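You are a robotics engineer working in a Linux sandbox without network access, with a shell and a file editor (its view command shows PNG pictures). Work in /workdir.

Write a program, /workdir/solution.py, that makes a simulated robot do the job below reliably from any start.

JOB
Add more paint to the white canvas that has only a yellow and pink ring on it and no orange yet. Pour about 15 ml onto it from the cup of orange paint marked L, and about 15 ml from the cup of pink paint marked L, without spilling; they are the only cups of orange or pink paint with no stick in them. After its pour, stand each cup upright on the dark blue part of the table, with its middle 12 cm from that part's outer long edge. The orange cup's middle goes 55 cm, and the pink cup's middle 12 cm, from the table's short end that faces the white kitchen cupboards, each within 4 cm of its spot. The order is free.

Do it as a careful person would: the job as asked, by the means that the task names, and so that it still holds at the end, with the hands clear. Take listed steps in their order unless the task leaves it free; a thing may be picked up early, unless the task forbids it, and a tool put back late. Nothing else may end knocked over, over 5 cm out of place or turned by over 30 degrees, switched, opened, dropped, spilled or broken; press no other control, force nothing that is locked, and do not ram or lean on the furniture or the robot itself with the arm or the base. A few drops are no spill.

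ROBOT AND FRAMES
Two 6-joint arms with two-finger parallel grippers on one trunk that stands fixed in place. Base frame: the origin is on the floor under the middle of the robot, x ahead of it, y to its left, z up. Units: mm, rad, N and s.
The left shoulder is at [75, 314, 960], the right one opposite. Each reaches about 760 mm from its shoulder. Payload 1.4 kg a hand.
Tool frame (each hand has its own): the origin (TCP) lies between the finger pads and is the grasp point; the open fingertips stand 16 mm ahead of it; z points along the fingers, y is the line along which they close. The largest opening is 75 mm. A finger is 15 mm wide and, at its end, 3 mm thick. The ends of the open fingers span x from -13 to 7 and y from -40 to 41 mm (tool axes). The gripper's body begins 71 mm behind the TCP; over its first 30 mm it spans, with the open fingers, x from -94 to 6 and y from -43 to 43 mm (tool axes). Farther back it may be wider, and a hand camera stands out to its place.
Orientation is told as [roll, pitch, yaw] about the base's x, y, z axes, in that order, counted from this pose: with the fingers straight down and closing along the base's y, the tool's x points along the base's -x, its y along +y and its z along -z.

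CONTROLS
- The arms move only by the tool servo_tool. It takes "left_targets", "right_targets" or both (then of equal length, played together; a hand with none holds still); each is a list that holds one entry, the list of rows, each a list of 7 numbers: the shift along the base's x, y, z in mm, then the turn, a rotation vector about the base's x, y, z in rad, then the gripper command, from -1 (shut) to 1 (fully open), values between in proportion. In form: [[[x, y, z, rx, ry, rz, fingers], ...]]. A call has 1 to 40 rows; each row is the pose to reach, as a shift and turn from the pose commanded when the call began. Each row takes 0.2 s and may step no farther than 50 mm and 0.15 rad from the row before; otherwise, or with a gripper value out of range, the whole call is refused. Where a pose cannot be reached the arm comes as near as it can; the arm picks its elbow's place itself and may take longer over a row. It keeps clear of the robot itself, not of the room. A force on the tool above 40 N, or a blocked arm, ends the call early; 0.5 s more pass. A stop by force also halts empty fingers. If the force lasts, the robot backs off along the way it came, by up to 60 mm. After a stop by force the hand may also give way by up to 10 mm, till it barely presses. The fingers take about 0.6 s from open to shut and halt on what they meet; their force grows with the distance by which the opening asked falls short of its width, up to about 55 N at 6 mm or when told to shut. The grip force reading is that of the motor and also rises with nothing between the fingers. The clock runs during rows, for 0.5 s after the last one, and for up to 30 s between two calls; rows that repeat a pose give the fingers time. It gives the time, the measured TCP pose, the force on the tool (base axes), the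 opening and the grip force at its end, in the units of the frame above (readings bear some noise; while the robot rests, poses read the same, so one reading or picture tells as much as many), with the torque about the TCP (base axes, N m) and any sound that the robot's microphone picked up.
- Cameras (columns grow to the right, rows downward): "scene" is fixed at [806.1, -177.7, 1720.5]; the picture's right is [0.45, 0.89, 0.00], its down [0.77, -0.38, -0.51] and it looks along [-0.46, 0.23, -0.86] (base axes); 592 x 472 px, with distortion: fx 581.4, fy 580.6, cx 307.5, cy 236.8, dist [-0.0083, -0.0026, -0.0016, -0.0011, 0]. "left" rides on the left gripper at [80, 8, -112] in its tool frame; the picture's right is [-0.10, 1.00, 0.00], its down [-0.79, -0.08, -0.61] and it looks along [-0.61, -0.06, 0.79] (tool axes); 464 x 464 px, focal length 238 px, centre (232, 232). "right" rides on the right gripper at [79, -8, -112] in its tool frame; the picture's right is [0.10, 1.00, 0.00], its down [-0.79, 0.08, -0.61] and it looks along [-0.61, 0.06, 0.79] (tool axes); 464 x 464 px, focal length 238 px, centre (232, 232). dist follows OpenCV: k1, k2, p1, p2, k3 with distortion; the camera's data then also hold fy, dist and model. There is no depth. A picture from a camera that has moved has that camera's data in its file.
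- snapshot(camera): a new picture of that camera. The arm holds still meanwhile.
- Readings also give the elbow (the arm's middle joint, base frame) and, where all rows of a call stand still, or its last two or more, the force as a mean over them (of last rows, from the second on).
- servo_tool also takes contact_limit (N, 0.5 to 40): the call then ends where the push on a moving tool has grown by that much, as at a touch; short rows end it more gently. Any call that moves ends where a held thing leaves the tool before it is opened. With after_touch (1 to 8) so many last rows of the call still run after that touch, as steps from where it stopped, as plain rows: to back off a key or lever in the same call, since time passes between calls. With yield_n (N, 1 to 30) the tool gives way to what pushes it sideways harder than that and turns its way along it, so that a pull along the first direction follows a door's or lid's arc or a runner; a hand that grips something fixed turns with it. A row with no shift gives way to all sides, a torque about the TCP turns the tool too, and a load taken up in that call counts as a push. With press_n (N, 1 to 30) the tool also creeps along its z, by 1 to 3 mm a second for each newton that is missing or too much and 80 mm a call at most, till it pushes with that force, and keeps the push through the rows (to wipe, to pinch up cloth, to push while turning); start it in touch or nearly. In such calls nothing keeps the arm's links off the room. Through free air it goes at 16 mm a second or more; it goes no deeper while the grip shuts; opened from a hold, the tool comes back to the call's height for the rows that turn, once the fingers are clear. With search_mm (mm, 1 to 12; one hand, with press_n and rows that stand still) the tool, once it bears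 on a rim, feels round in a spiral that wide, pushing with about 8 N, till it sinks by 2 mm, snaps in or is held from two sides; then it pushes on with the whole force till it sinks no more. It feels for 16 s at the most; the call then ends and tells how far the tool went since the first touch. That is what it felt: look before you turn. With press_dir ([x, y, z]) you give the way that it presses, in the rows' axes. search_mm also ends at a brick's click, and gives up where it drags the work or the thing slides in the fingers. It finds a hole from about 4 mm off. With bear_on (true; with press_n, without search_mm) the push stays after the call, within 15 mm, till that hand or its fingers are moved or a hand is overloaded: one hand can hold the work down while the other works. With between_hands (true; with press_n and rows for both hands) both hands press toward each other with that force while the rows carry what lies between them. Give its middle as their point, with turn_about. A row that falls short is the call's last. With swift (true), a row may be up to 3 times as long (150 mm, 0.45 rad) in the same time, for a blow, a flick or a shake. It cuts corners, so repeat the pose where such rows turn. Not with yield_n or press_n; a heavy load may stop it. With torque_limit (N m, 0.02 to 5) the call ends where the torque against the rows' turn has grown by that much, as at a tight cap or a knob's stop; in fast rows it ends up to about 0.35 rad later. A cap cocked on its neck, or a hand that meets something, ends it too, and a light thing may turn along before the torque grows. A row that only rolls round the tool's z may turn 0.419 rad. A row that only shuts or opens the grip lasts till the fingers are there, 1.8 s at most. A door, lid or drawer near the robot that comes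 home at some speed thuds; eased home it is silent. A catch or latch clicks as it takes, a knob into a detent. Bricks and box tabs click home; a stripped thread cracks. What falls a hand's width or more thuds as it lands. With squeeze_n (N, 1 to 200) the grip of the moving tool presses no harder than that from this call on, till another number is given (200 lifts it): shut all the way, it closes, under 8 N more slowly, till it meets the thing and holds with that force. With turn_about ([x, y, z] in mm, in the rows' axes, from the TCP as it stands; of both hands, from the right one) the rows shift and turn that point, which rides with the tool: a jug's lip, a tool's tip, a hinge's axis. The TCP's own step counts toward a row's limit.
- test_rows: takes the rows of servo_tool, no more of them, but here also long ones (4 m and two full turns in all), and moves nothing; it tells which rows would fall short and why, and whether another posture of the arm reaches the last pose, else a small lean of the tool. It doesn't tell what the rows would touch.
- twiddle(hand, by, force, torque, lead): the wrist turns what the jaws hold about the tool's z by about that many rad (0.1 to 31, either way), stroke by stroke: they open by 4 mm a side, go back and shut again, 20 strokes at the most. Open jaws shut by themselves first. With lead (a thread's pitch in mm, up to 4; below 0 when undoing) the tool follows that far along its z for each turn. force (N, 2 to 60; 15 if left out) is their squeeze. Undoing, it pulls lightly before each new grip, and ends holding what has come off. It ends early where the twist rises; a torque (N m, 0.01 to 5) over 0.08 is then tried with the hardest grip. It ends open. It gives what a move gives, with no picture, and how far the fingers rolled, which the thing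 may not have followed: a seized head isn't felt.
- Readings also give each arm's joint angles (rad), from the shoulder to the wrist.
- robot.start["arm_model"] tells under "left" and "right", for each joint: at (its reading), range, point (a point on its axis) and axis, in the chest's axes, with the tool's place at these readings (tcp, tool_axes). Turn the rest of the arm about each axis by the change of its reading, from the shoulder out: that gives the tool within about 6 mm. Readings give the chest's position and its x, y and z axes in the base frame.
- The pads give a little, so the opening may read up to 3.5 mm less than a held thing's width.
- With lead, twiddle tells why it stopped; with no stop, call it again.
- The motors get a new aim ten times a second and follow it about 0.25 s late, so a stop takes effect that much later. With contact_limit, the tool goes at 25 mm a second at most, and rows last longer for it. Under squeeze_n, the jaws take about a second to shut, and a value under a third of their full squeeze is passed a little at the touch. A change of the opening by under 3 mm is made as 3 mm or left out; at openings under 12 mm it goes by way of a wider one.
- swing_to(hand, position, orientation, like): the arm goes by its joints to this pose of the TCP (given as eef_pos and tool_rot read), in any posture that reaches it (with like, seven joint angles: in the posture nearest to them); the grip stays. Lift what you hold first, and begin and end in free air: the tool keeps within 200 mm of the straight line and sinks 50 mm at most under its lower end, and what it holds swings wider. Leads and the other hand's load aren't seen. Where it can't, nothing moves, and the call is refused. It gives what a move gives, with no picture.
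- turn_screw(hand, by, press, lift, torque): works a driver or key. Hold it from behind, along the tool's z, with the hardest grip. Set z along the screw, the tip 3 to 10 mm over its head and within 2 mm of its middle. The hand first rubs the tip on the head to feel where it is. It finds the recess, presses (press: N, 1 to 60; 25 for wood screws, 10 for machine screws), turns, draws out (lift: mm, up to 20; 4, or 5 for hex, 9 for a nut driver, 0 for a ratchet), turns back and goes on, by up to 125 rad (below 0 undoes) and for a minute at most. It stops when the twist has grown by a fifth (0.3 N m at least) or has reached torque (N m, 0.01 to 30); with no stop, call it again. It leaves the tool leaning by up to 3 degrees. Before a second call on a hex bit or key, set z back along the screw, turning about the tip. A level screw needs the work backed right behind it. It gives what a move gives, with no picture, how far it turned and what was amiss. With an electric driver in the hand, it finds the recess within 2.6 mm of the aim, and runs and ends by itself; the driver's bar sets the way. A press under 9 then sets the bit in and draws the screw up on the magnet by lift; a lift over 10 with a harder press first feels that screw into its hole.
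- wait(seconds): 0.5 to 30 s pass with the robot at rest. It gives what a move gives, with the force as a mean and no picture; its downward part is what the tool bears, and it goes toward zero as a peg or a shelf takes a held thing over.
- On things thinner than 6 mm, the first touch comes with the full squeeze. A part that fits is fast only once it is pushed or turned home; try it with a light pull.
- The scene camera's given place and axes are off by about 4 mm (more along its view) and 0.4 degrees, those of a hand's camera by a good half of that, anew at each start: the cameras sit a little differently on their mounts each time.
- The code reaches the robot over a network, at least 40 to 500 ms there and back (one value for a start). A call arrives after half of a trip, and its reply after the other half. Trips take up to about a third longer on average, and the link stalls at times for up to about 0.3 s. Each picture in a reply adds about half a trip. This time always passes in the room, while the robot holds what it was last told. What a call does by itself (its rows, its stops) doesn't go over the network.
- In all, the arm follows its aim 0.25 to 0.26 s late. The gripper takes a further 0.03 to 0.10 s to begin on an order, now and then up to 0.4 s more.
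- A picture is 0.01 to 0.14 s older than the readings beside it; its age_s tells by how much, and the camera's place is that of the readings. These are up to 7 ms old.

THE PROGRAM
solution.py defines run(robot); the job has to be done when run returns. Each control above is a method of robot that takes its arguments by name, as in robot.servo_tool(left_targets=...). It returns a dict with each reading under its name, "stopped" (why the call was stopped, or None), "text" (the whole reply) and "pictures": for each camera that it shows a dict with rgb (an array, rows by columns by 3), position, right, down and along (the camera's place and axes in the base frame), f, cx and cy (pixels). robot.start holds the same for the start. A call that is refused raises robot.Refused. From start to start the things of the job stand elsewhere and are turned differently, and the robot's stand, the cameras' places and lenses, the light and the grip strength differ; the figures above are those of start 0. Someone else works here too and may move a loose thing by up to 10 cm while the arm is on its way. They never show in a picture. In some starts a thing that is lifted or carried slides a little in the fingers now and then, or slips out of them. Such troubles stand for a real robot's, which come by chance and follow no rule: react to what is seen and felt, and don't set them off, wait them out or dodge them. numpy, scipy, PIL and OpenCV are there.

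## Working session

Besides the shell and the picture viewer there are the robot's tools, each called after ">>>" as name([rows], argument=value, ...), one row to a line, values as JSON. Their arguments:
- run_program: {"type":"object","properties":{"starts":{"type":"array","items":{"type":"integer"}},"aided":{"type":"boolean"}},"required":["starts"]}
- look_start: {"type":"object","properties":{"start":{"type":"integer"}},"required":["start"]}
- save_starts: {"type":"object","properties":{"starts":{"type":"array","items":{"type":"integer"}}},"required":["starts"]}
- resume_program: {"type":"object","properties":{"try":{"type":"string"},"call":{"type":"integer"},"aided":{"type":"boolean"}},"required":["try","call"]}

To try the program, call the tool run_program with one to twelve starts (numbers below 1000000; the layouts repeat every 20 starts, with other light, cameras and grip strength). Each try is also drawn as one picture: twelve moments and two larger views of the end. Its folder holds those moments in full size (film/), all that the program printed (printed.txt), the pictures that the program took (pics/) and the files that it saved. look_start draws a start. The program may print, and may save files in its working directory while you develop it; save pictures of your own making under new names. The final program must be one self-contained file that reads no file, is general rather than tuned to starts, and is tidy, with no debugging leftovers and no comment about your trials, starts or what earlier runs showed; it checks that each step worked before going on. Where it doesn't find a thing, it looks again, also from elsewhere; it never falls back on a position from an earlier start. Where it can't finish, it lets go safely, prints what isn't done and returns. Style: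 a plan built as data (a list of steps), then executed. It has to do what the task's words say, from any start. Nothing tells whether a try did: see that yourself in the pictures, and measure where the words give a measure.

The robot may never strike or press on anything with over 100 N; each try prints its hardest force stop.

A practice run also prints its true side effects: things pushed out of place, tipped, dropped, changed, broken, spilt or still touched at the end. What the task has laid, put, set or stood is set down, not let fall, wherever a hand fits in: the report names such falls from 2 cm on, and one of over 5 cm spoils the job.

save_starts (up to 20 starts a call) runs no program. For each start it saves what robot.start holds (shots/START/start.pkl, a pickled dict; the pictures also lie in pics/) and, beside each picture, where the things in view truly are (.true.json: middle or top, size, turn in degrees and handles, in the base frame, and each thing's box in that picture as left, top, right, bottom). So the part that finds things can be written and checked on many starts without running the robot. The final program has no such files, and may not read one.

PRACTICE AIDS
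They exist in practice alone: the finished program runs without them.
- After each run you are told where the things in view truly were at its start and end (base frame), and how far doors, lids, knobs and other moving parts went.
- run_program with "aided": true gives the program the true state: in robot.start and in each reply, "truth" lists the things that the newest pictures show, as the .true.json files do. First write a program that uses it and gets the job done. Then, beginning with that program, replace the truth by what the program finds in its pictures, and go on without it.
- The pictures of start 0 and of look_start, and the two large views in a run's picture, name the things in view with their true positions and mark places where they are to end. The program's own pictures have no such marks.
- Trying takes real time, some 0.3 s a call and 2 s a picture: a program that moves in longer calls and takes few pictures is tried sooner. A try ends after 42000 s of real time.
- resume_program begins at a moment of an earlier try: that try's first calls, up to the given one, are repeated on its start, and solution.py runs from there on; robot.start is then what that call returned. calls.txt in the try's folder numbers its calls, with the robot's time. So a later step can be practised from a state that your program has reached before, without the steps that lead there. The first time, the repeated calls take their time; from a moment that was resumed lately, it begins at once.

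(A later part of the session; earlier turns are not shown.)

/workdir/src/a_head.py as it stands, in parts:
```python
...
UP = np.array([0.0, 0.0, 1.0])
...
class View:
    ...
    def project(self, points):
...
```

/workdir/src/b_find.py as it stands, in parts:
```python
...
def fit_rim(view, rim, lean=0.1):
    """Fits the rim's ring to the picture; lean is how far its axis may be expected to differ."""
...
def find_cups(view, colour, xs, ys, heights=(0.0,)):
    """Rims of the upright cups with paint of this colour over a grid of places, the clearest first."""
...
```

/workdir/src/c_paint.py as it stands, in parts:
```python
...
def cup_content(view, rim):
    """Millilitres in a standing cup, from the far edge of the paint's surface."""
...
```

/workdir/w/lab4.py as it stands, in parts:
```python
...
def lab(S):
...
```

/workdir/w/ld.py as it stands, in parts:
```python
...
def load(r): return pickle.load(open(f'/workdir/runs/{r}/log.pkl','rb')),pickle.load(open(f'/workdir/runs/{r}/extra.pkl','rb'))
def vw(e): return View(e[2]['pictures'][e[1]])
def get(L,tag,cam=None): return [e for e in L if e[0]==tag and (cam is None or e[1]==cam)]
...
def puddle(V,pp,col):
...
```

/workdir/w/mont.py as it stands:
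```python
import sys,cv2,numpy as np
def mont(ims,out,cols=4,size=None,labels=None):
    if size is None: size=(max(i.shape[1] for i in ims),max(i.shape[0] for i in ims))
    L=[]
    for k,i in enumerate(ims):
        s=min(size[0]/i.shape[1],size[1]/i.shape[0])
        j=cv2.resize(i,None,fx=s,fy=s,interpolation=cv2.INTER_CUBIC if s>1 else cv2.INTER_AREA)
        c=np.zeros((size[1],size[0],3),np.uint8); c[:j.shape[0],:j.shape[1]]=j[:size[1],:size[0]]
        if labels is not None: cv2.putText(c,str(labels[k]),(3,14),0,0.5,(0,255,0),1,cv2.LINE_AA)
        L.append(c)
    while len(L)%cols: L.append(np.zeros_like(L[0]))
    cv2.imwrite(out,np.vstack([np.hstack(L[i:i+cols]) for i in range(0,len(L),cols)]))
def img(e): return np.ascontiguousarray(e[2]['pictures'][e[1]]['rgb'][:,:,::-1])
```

View /workdir/w/b.png

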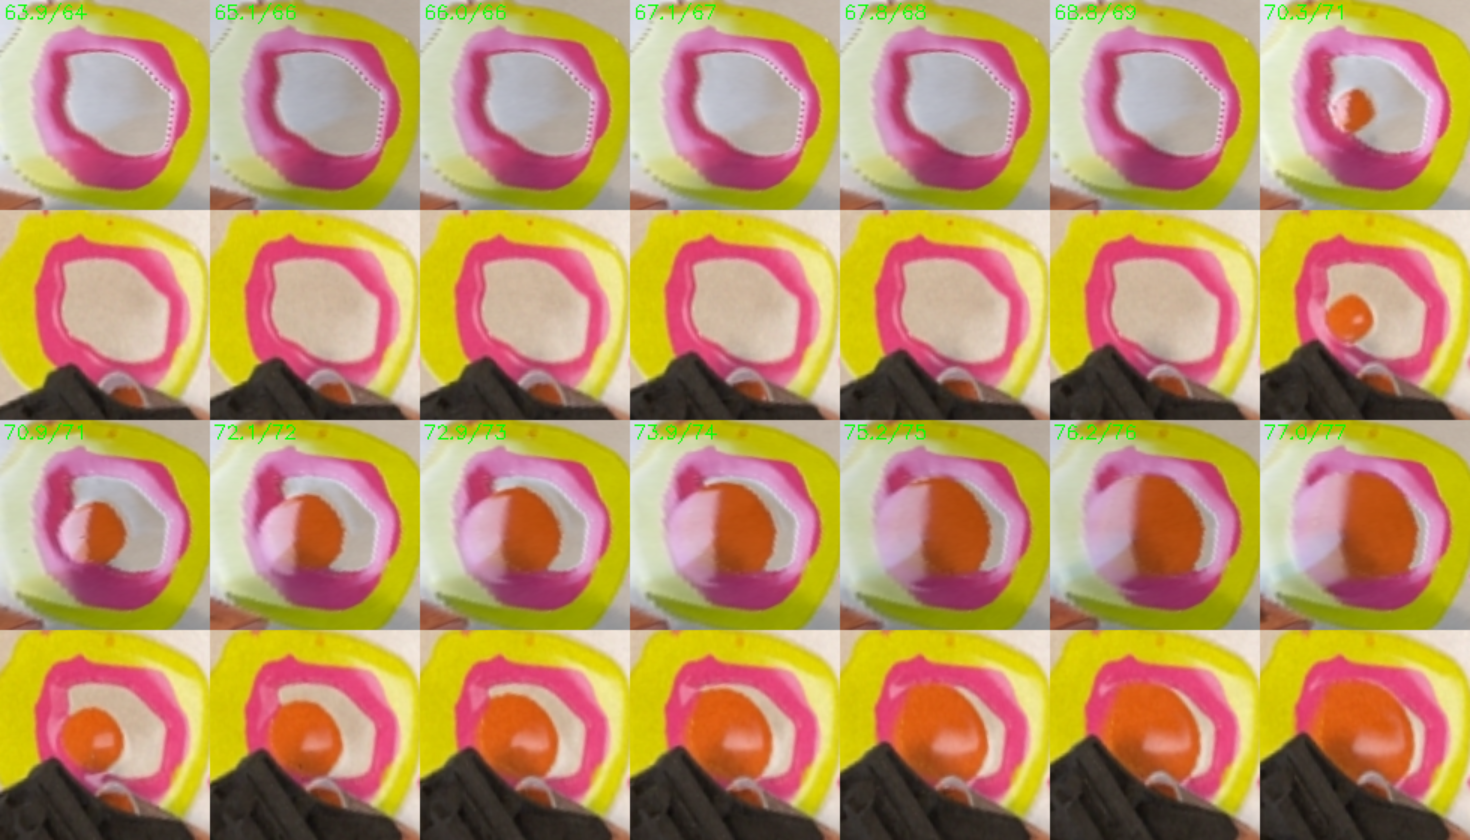

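View /workdir/w/c.png

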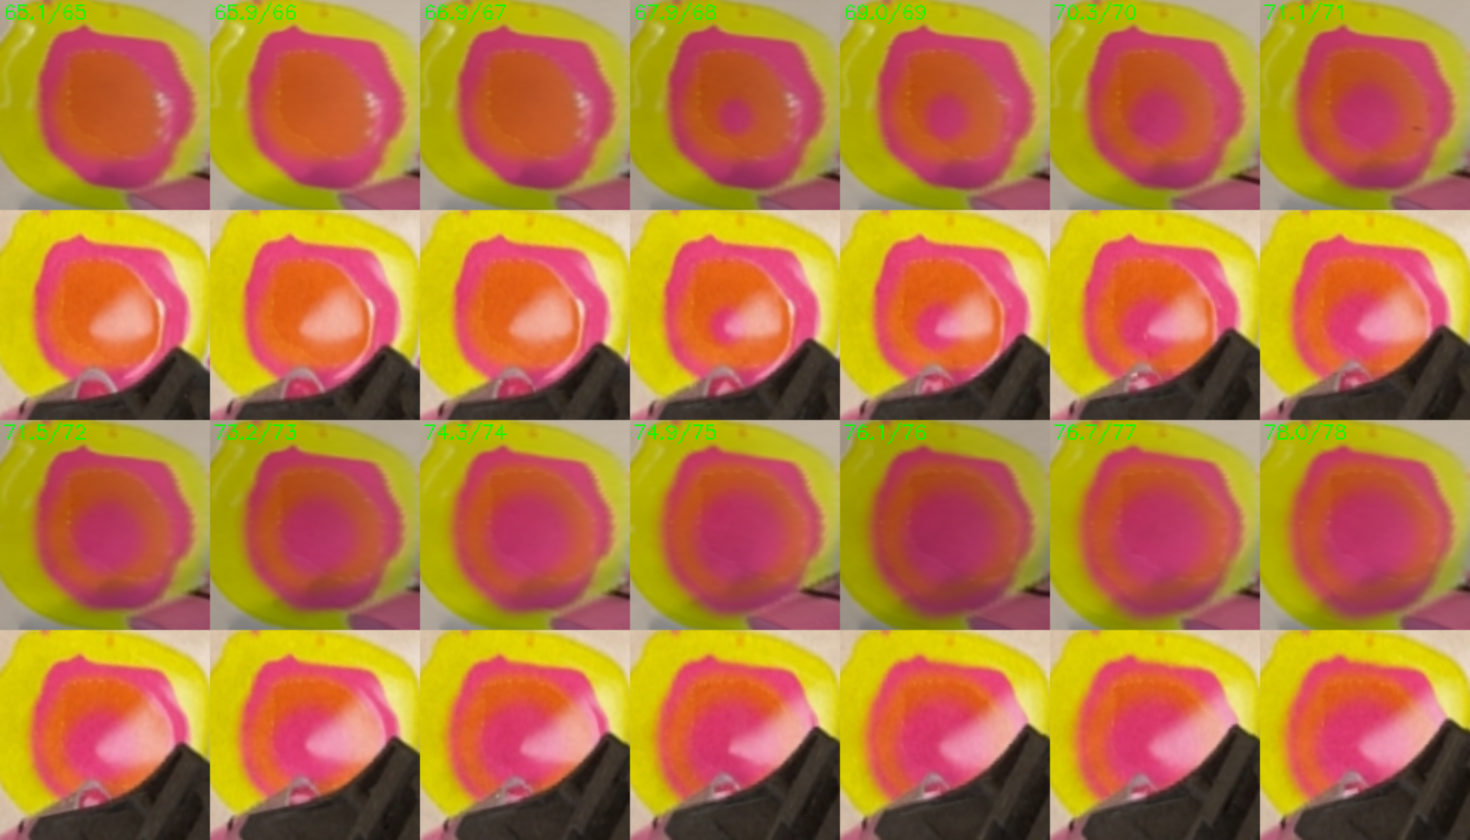

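View /workdir/w/a.png

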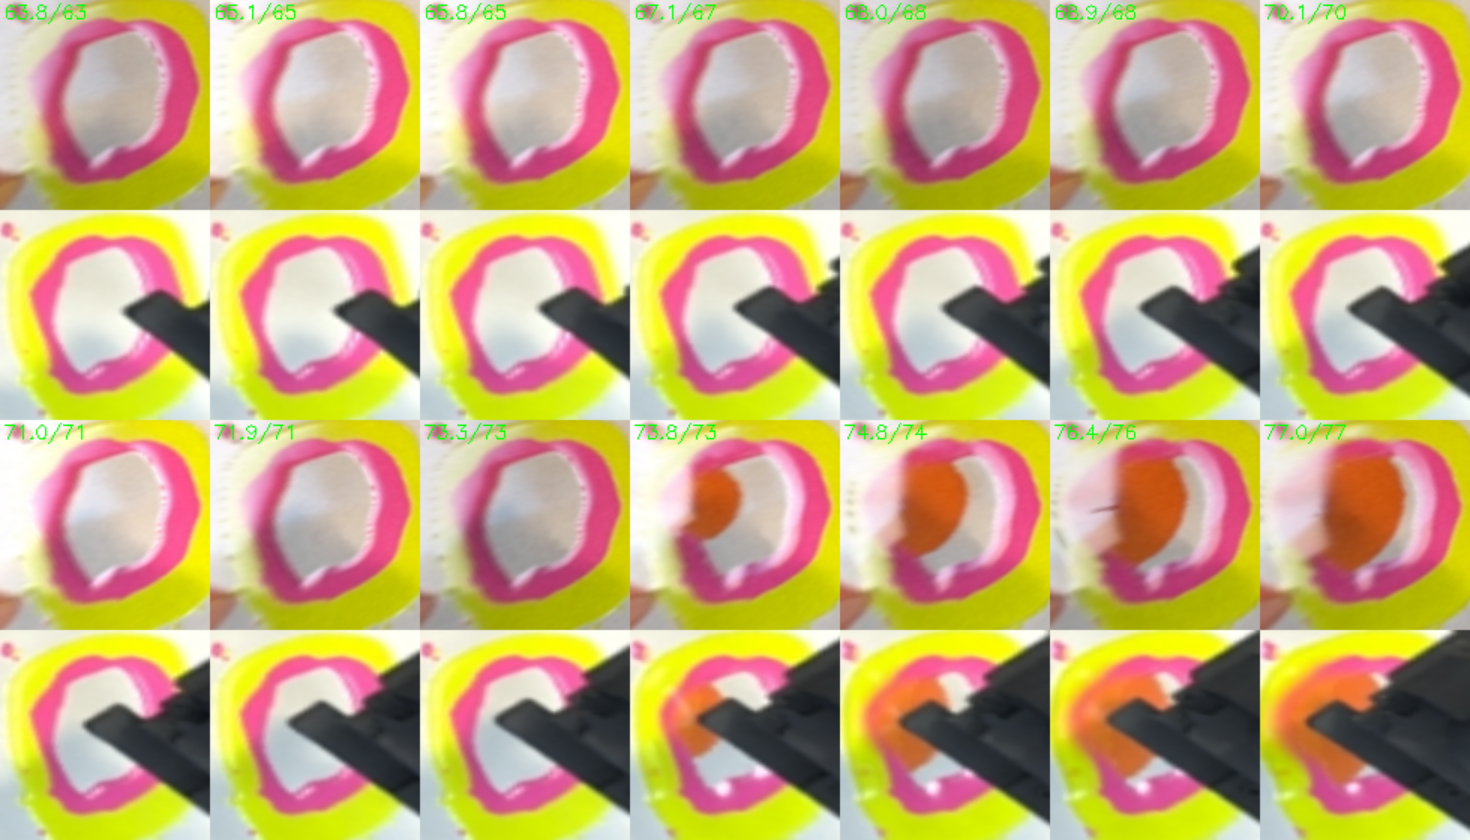

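```bash
cd /workdir/w; cat lab3.py | sed -n 30,81p; cat t13.py t14.py | head -60; for r in ../runs/010_* ../runs/011_*; do echo $r; cat $r/printed.txt | cut -c1-250; done
```

```text
    h.move(Pose(c-25*f+45*n,Rg)); S.tag=col+' pre'; h.look()
    h.move(Pose(c-35*f+10*n,Rg),Pose(c-35*f-21*n,Rg),speed=70,within=3); S.tag=col+' low'; h.look()
    h.move(Pose(c-4*f-21*n,Rg),speed=50,within=3); S.tag=col+' at'; h.look()
    ct=h.pose.rotation.T@(c-h.pose.position); at=h.pose.rotation.T@n
    ct[1]=0; at[1]=0; hold=(ct,unit(at)); S.extra[col+' hold']=hold
    h.grip(-1,squeeze_n=8); w0=h.width; S.tag=col+' shut'; h.look()
    h.move(h.pose.shifted(55*UP),speed=60); S.tag=col+' lift'; h.look(); print(col,'v0',round(v0,1),'w',w0,h.width)
    return c,hold

def tilt_of(h,hold): return np.degrees(angle_between(h.pose.rotation@hold[1],UP))
def spot(h,T,C,avoid):
    g=plane_grid(np.arange(250,650,10.),np.arange(130,480,10.)*h.outward,TABLE_Z).reshape(-1,3)
    def sc(p):
        d=T.distances(p); r=h.radius(p)
        return min(d[0]+10,270-d[0],d[1]+10,C.gap(p),*[np.linalg.norm((p-a)[:2])-40 for a in avoid],75)-0.03*abs(r-450)-0.02*abs(p[1])-100*(r>540 or r<300)
    return max(g,key=sc)
def lab(S):
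    H={'orange':Hand(S,'left'),'pink':Hand(S,'right')}
    for h in H.values(): h.rest()
    S.tag='survey'; V=View(S.snapshot('scene')['pictures']['scene'])
    sc,T=find_table([V]); C=find_canvas(V); S.extra['C']=(C.centre,C.yaw)
    rng=np.random.default_rng(int(abs(V.position[0])*10))
    for col,h in H.items():
        o=H['pink' if col=='orange' else 'orange']
        c,hold=pick(S,h,col,V,C)
        aim=spot(h,T,C,[c]); S.extra[col+' pp']=aim
        y=h.bearing(aim); b0=y+h.outward*PSI; b1=y+h.outward*np.radians(97); lip=aim+3*heading(b1)+42*UP
        path=lambda ts:[tipped(h,hold,lip,b0+(b1-b0)*min(t/50,1),t) for t in ts]
        eye=np.array([aim[0],h.outward*min(abs(aim[1])-290,-30),1010]); o.move(o.with_eye_at(eye,h.outward*np.pi/2,40))
        h.move(h.rise(TABLE_Z+140),path([0])[0].shifted(40*UP)); h.move(*path(range(0,51,10)),speed=100,turn_rate=0.35); S.tag=col+' ready'; h.look()
        th=62; h.move(*path([56,th]),turn_rate=0.15); S.tag=col+' ref'; W=o.look()
        def mask(W):
            m=paint_mask(W.rgb,col,0.5); u=W.project(aim); yy,xx=np.mgrid[:464,:464]
            return m&(np.hypot(xx-u[0],yy-u[1])<45)
        prev=mask(W); rec=[]
        while th<92:
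            th+=1; p=path([th])[0]; h.play([p]*8)
            S.tag=col+' pour'; W=o.look(); t=near(S.log[-1][2],lip); m=mask(W)
            n=(m&~(cv2.dilate(prev.astype(np.uint8),np.ones((7,7),np.uint8))>0)).sum(); prev=m
            rec.append((S.last['time'],tilt_of(h,hold),t['tilt'],n))
            if n>25: break
        on=rec[-1][1]; D=rng.uniform(3,8); h.move(*path([on+D]),turn_rate=0.05); r1=tilt_of(h,hold); t1=S.last['time']
        S.tag=col+' hold'
        for k in range(2): h.wait(4); o.look()
        t=near(S.log[-1][2],lip); S.tag=col+' end'; h.look(); S.extra[col+' rec']=(rec,r1,t['tilt'],t1,S.last['time'])
        h.move(*path([on-10,45]),turn_rate=0.5); h.wait(3); h.move(*[p.shifted(40*UP) for p in path([30,20,10,0])],speed=100); o.rest()
        print(f"on {on:.1f} off {np.mean([r[2]-r[1] for r in rec[-6:]]):.1f} n {rec[-2][3]},{rec[-1][3]} D {D:.1f} read {r1-on:.1f} true {t['tilt']} w {h.width}")
        Rp=reaching(h.bearing(c),50); Rp=turn(np.cross(Rp@hold[1],UP))@Rp; P=Pose(c-Rp@hold[0],Rp)
        h.move(P.shifted(70*UP),P.shifted(20*UP)); h.move(P.shifted(-3*UP),speed=25,within=3); S.tag=col+' down'; h.look()
        h.grip(1); y=h.bearing(c); f=heading(y); h.move(h.pose.shifted(-35*f+5*UP),speed=50); h.move(h.pose.shifted(60*UP))
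        h.move(h.with_eye_at(c-115*f+140*UP,y,30 if h.radius(c)<560 else 38)); S.tag=col+' look1'; h.look(); h.wait(25); h.look()
        h.rest(); S.tag=col+' puddle'; V=View(S.snapshot('scene')['pictures']['scene'])
from ld import *
ims=[];lab=[]
def ortho(A,C,half=110,st=.6):
    g=C.points(plane_grid(np.arange(-half,half,st),np.arange(-half,half,st),0)[...,:2])+3*UP
    return np.nan_to_num(A.colours(A.project(g)))[...,::-1].astype(np.uint8).copy()
for r in sys.argv[1:]:
    L,(X,M)=load(r); C=Canvas(*X['C'])
    for col,o in (('orange','right'),('pink','left')):
        A_,rgb=puddle(vw(get(L,col+' puddle')[0]),X[col+' pp'],col); print(r,col,round(A_),round(25.3*(A_/7000)**1.25,1))
        A=aligned(vw(get(L,col+' ref')[0]),C); P=get(L,col+' pour')
        for e in (P[len(P)*2//3],get(L,col+' after',o)[0]):
            W=vw(e); W.axes,W.position=A.axes,A.position; ims.append(ortho(W,C)); lab.append(r+e[0])
        W=aligned(vw(get(L,col+' top')[0]),C); ims.append(ortho(W,C)); lab.append('top')
mont(ims,'a.png',6,(330,330),lab)
from ld import *
ims=[];lab=[]
for r in sys.argv[1:]:
    L,(X,M)=load(r)
    for col,o in (('orange','right'),('pink','left')):
        A_,rgb=puddle(vw(get(L,col+' puddle')[0]),X[col+' pp'],col); print(r,col,round(A_),round(25.3*(A_/7000)**1.05,1),X[col+' pp'])
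        P=get(L,col+' pour')+get(L,col+' hold'); rec=X[col+' rec'][0]
        k0=next((i for i,q in enumerate(rec) if q[2]>=69),len(rec)-3); k0=min(k0,len(P)-8)
        for k in range(k0,k0+8):
            e=P[k]; u=vw(e).project(X[col+' pp']).astype(int); y0=max(0,u[1]-50); ims.append(img(e)[y0:y0+120,u[0]-60:u[0]+60]); lab.append(f"{r[-2:]} {rec[k][2] if k<len(rec) else 'h'}")
mont(ims,'a.png',8,(220,220),lab)
../runs/010_start4
orange v0 29.6 w 51.8 52.1
on 92.1 off -5.0 n 0,0 D 8.0 read 7.8 true 95 w 51.6
pink v0 31.2 w 52.6 52.6
on 91.6 off -4.8 n 0,0 D 5.4 read 5.7 true 93 w 52.3
../runs/010_start5
orange v0 31.4 w 49.8 50.2
on 92.3 off -3.0 n 0,0 D 3.6 read 3.2 true 93 w 50.2
pink v0 32.7 w 50.9 50.9
on 92.1 off -2.8 n 0,0 D 3.9 read 3.7 true 93 w 50.9
../runs/010_start6
orange v0 25.9 w 51.5 50.2
on 68.3 off 2.0 n 0,73 D 3.5 read 3.4 true 74 w 50.2
pink v0 33.9 w 51.2 51.2
on 75.1 off -5.0 n 0,35 D 5.7 read 5.5 true 75 w 51.2
../runs/010_start7
orange v0 26.3 w 52.5 51.8
on 92.2 off -2.0 n 1,0 D 3.6 read 3.3 true 94 w 51.8
pink v0 37.8 w 52.8 52.8
on 70.1 off -1.3 n 1,77 D 6.3 read 5.9 true 74 w 52.8
../runs/011_start10
table 0.62 [ 298.2 -255.4] 0.5
orange v0 27.1 w 51.0 51.0
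read 77.0 off -0.5 w 48.6 dt 3.4
Traceback (most recent call last):
  File "solution.py", line 574, in run
    try: lab(S)
         ~~~^^^
  File "solution.py", line 612, in lab
    c,hold=pick(S,h,col,V,C)
           ~~~~^^^^^^^^^^^^^
  File "solution.py", line 581, in pick
    y2=y-h.outward*0.6; h.move(h.rise(),h.with_eye_at(c-120*heading(y2)+138*UP,y2,lean)); S.tag=col+' side'; h.look()
                        ~~~~~~^^^^^^^^^^^^^^^^^^^^^^^^^^^^^^^^^^^^^^^^^^^^^^^^^^^^^^^^^^
  File "solution.py", line 516, in move
    raise Failed(f"the {self.side} arm stays {miss:.0f} mm short of its aim")
<run_path>.Failed: the right arm stays 63 mm short of its aim
../runs/011_start11
table 0.7 [ 285.7 -270.5] -0.5
Traceback (most recent call last):
  File "solution.py", line 574, in run
    try: lab(S)
         ~~~^^^
  File "solution.py", line 612, in lab
    c,hold=pick(S,h,col,V,C)
           ~~~~^^^^^^^^^^^^^
  File "solution.py", line 581, in pick
    y2=y-h.outward*0.6; h.move(h.rise(),h.with_eye_at(c-120*heading(y2)+138*UP,y2,lean)); S.tag=col+' side'; h.look()
                        ~~~~~~^^^^^^^^^^^^^^^^^^^^^^^^^^^^^^^^^^^^^^^^^^^^^^^^^^^^^^^^^^
  File "solution.py", line 516, in move
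    raise Failed(f"the {self.side} arm stays {miss:.0f} mm short of its aim")
<run_path>.Failed: the left arm stays 29 mm short of its aim
../runs/011_start8
table 0.77 [ 246. -272.] 0.0
orange v0 31.4 w 51.4 51.8
read 79.1 off -2.0 w 51.8 dt 3.4
pink v0 36.3 w 53.8 53.8
read 77.0 off -1.5 w 53.8 dt 3.4
../runs/011_start9
table 0.85 [ 281.2 -318.5] -0.5
orange v0 31.0 w 50.4 50.4
read 77.0 off -0.0 w 50.4 dt 3.7
pink v0 33.6 w 51.8 52.1
read 78.0 off -0.0 w 52.1 dt 3.7
```

```bash
cd /workdir/w; cat > t18.py <<'E'
from ld import *
ims=[];lab=[]
for r in ['011_start8','011_start9','011_start10']:
    L,(X,M)=load(r)
    for col,hs in (('orange','left'),('pink','right')):
        if not get(L,col+' puddle'): continue
        A_,rgb=puddle(vw(get(L,col+' puddle')[0]),X[col+' pp'],col)
        v=[]
        for tag in ('side','look'):
            W=vw(get(L,col+' '+tag)[0]); c=X[col+' rim'][0]
            R=find_cups(W,col,c[0]+np.arange(-60,60,2.),c[1]+np.arange(-60,60,2.),(-10,0,10)); rim=fit_rim(W,min(R,key=lambda r:np.linalg.norm(r.centre-c)),0.2); v.append(round(cup_content(W,rim),1))
        print(r,col,'V0',v,'rest',round(A_),round(25.3*(A_/7000)**1.05,1))
        for tag in ('lift','ready','end','down'):
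            ims.append(img(get(L,col+' '+tag)[0])[130:400,100:370]); lab.append(f'{r[4:]} {col} {tag}')
mont(ims,'a.png',4,(360,360),lab)
E
python t18.py
```

```text
011_start8 orange V0 [np.float64(33.0), np.float64(31.4)] rest 4218 14.9
011_start8 pink V0 [np.float64(35.6), np.float64(36.3)] rest 4823 17.1
011_start9 orange V0 [np.float64(31.6), np.float64(31.0)] rest 4281 15.1
011_start9 pink V0 [np.float64(25.9), np.float64(33.6)] rest 5047 17.9
011_start10 orange V0 [np.float64(33.8), np.float64(27.1)] rest 2326 8.0
```

View /workdir/w/a.png

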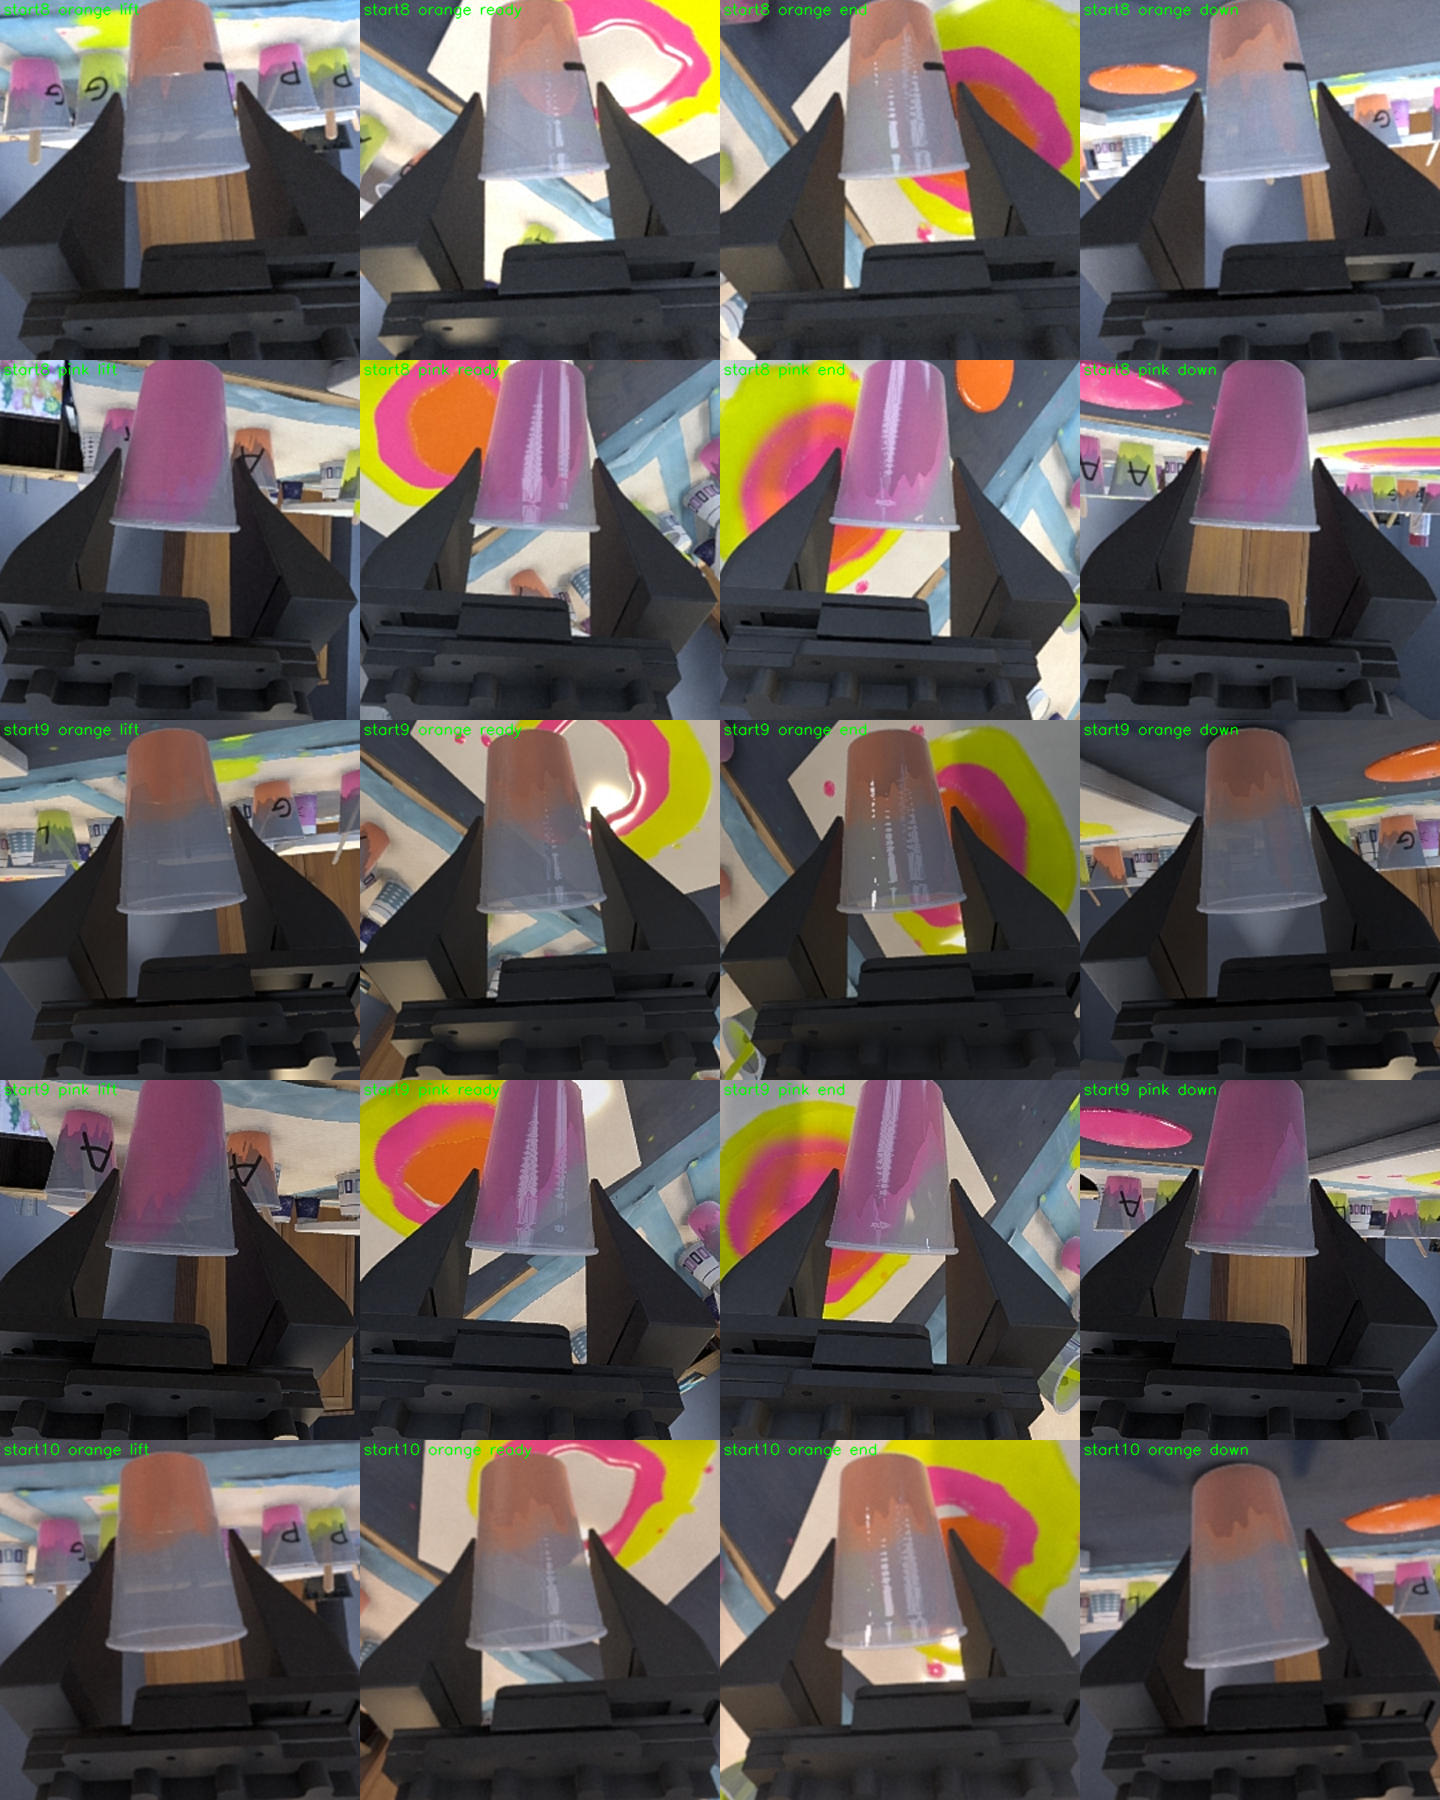

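```bash
cd /workdir/w; cat > t19.py <<'E'
from ld import *
ims=[];lab=[]
for r in ['010_start6','010_start7','010_start5']:
    L,(X,M)=load(r)
    for col,hs in (('orange','left'),('pink','right')):
        c=X[col+' rim'][0]
        for e in get(L,col+' look')[-1:]+get(L,col+' look1'):
            W=vw(e); R=find_cups(W,col,c[0]+np.arange(-60,60,2.),c[1]+np.arange(-60,60,2.),(-10,0,10))
            if not R: continue
            rim=fit_rim(W,min(R,key=lambda r:np.linalg.norm(r.centre-c)),0.2); u=W.project(rim.centre-25*UP).astype(int)
            ims.append(img(e)[u[1]-60:u[1]+60,u[0]-60:u[0]+60]); lab.append(f'{r[4:]} {e[0]} {cup_content(W,rim):.1f}')
mont(ims,'a.png',6,(300,300),lab)
E
python t19.py
```

```text
Traceback (most recent call last):
  File "/workdir/w/t19.py", line 12, in <module>
    mont(ims,'a.png',6,(300,300),lab)
    ~~~~^^^^^^^^^^^^^^^^^^^^^^^^^^^^^
  File "/workdir/w/mont.py", line 6, in mont
    s=min(size[0]/i.shape[1],size[1]/i.shape[0])
                             ~~~~~~~^~~~~~~~~~~
ZeroDivisionError: division by zero
```

View /workdir/w/a.png

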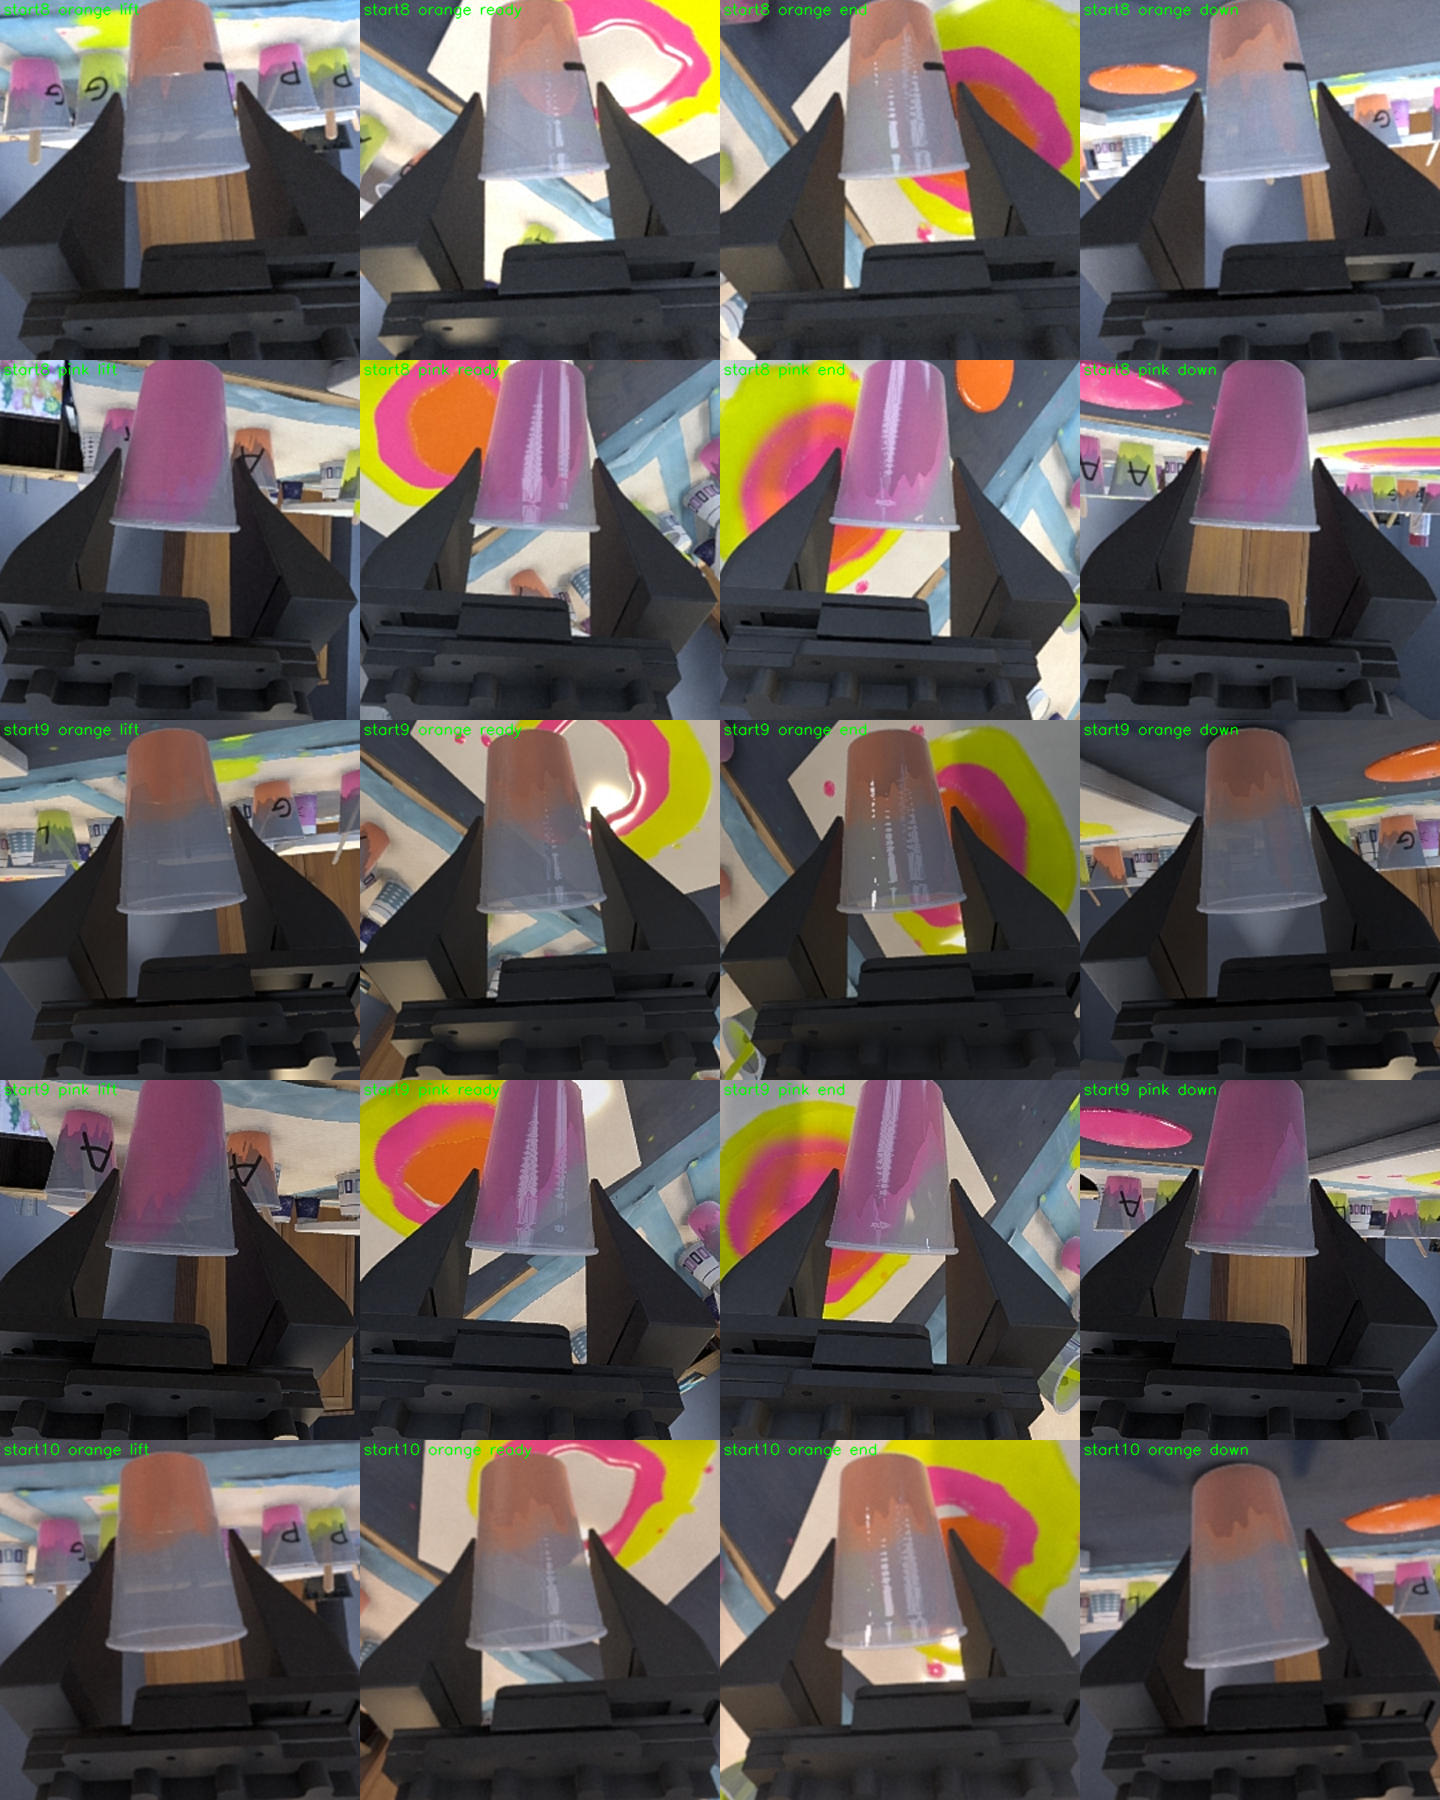

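```bash
cd /workdir/w; sed -i 's/img(e)\[u\[1\]-60:u\[1\]+60,u\[0\]-60:u\[0\]+60\]/cv2.getRectSubPix(img(e),(120,120),(float(u[0]),float(u[1])))/' t19.py; python t19.py && cp a.png d.png
```

```text
(no output)
```

View /workdir/w/d.png

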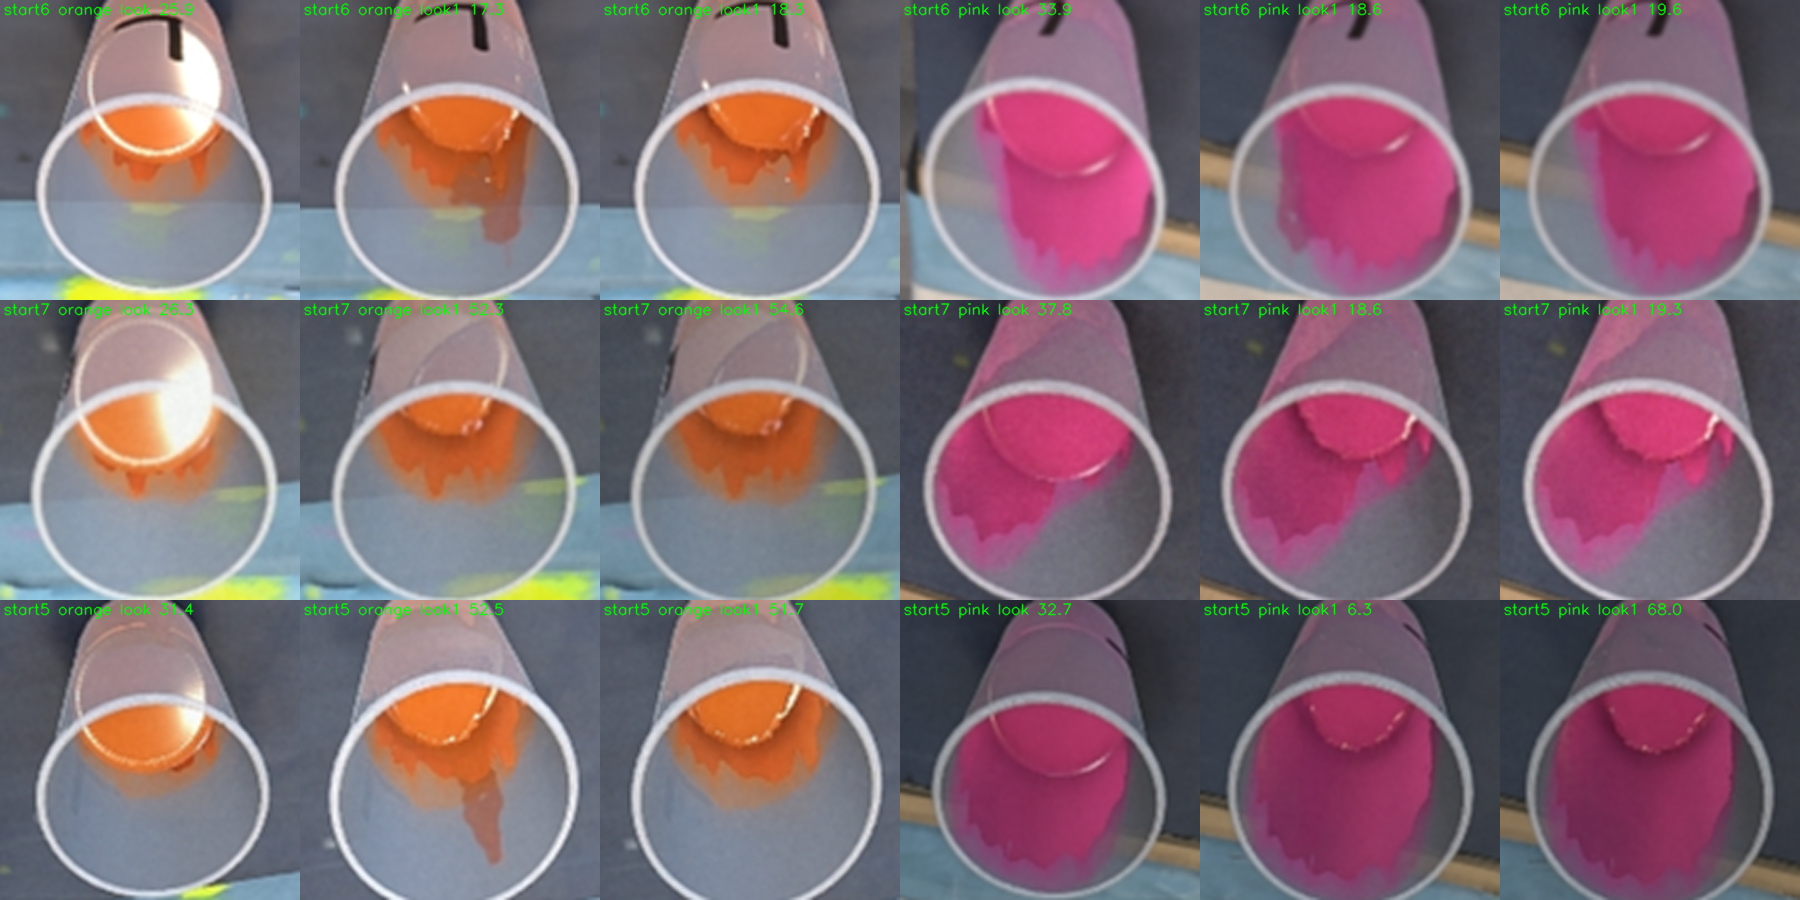

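```bash
cd /workdir/w; cat > t20.py <<'E'
from ld import *
ims=[];lab=[]
for r in ['011_start8','011_start10']:
    L,(X,M)=load(r)
    for col,hs,o in (('orange','left','right'),('pink','right','left')):
        if not get(L,col+' end'): continue
        for e in (get(L,col+' ready')[0],get(L,col+' end')[0],get(L,col+' pour',o)[-1],get(L,col+' pour','scene')[-1]):
            ims.append(img(e)); lab.append(f'{r[4:]} {e[0]}')
mont(ims,'d.png',4,(464,464),lab)
E
python t20.py; ls ../runs/011_start8; cat ../runs/011_start8/*.txt | grep -i -m5 spil
```

```text
calls.txt
extra.pkl
film
film.png
log.pkl
pics
printed.txt
solution.py
```

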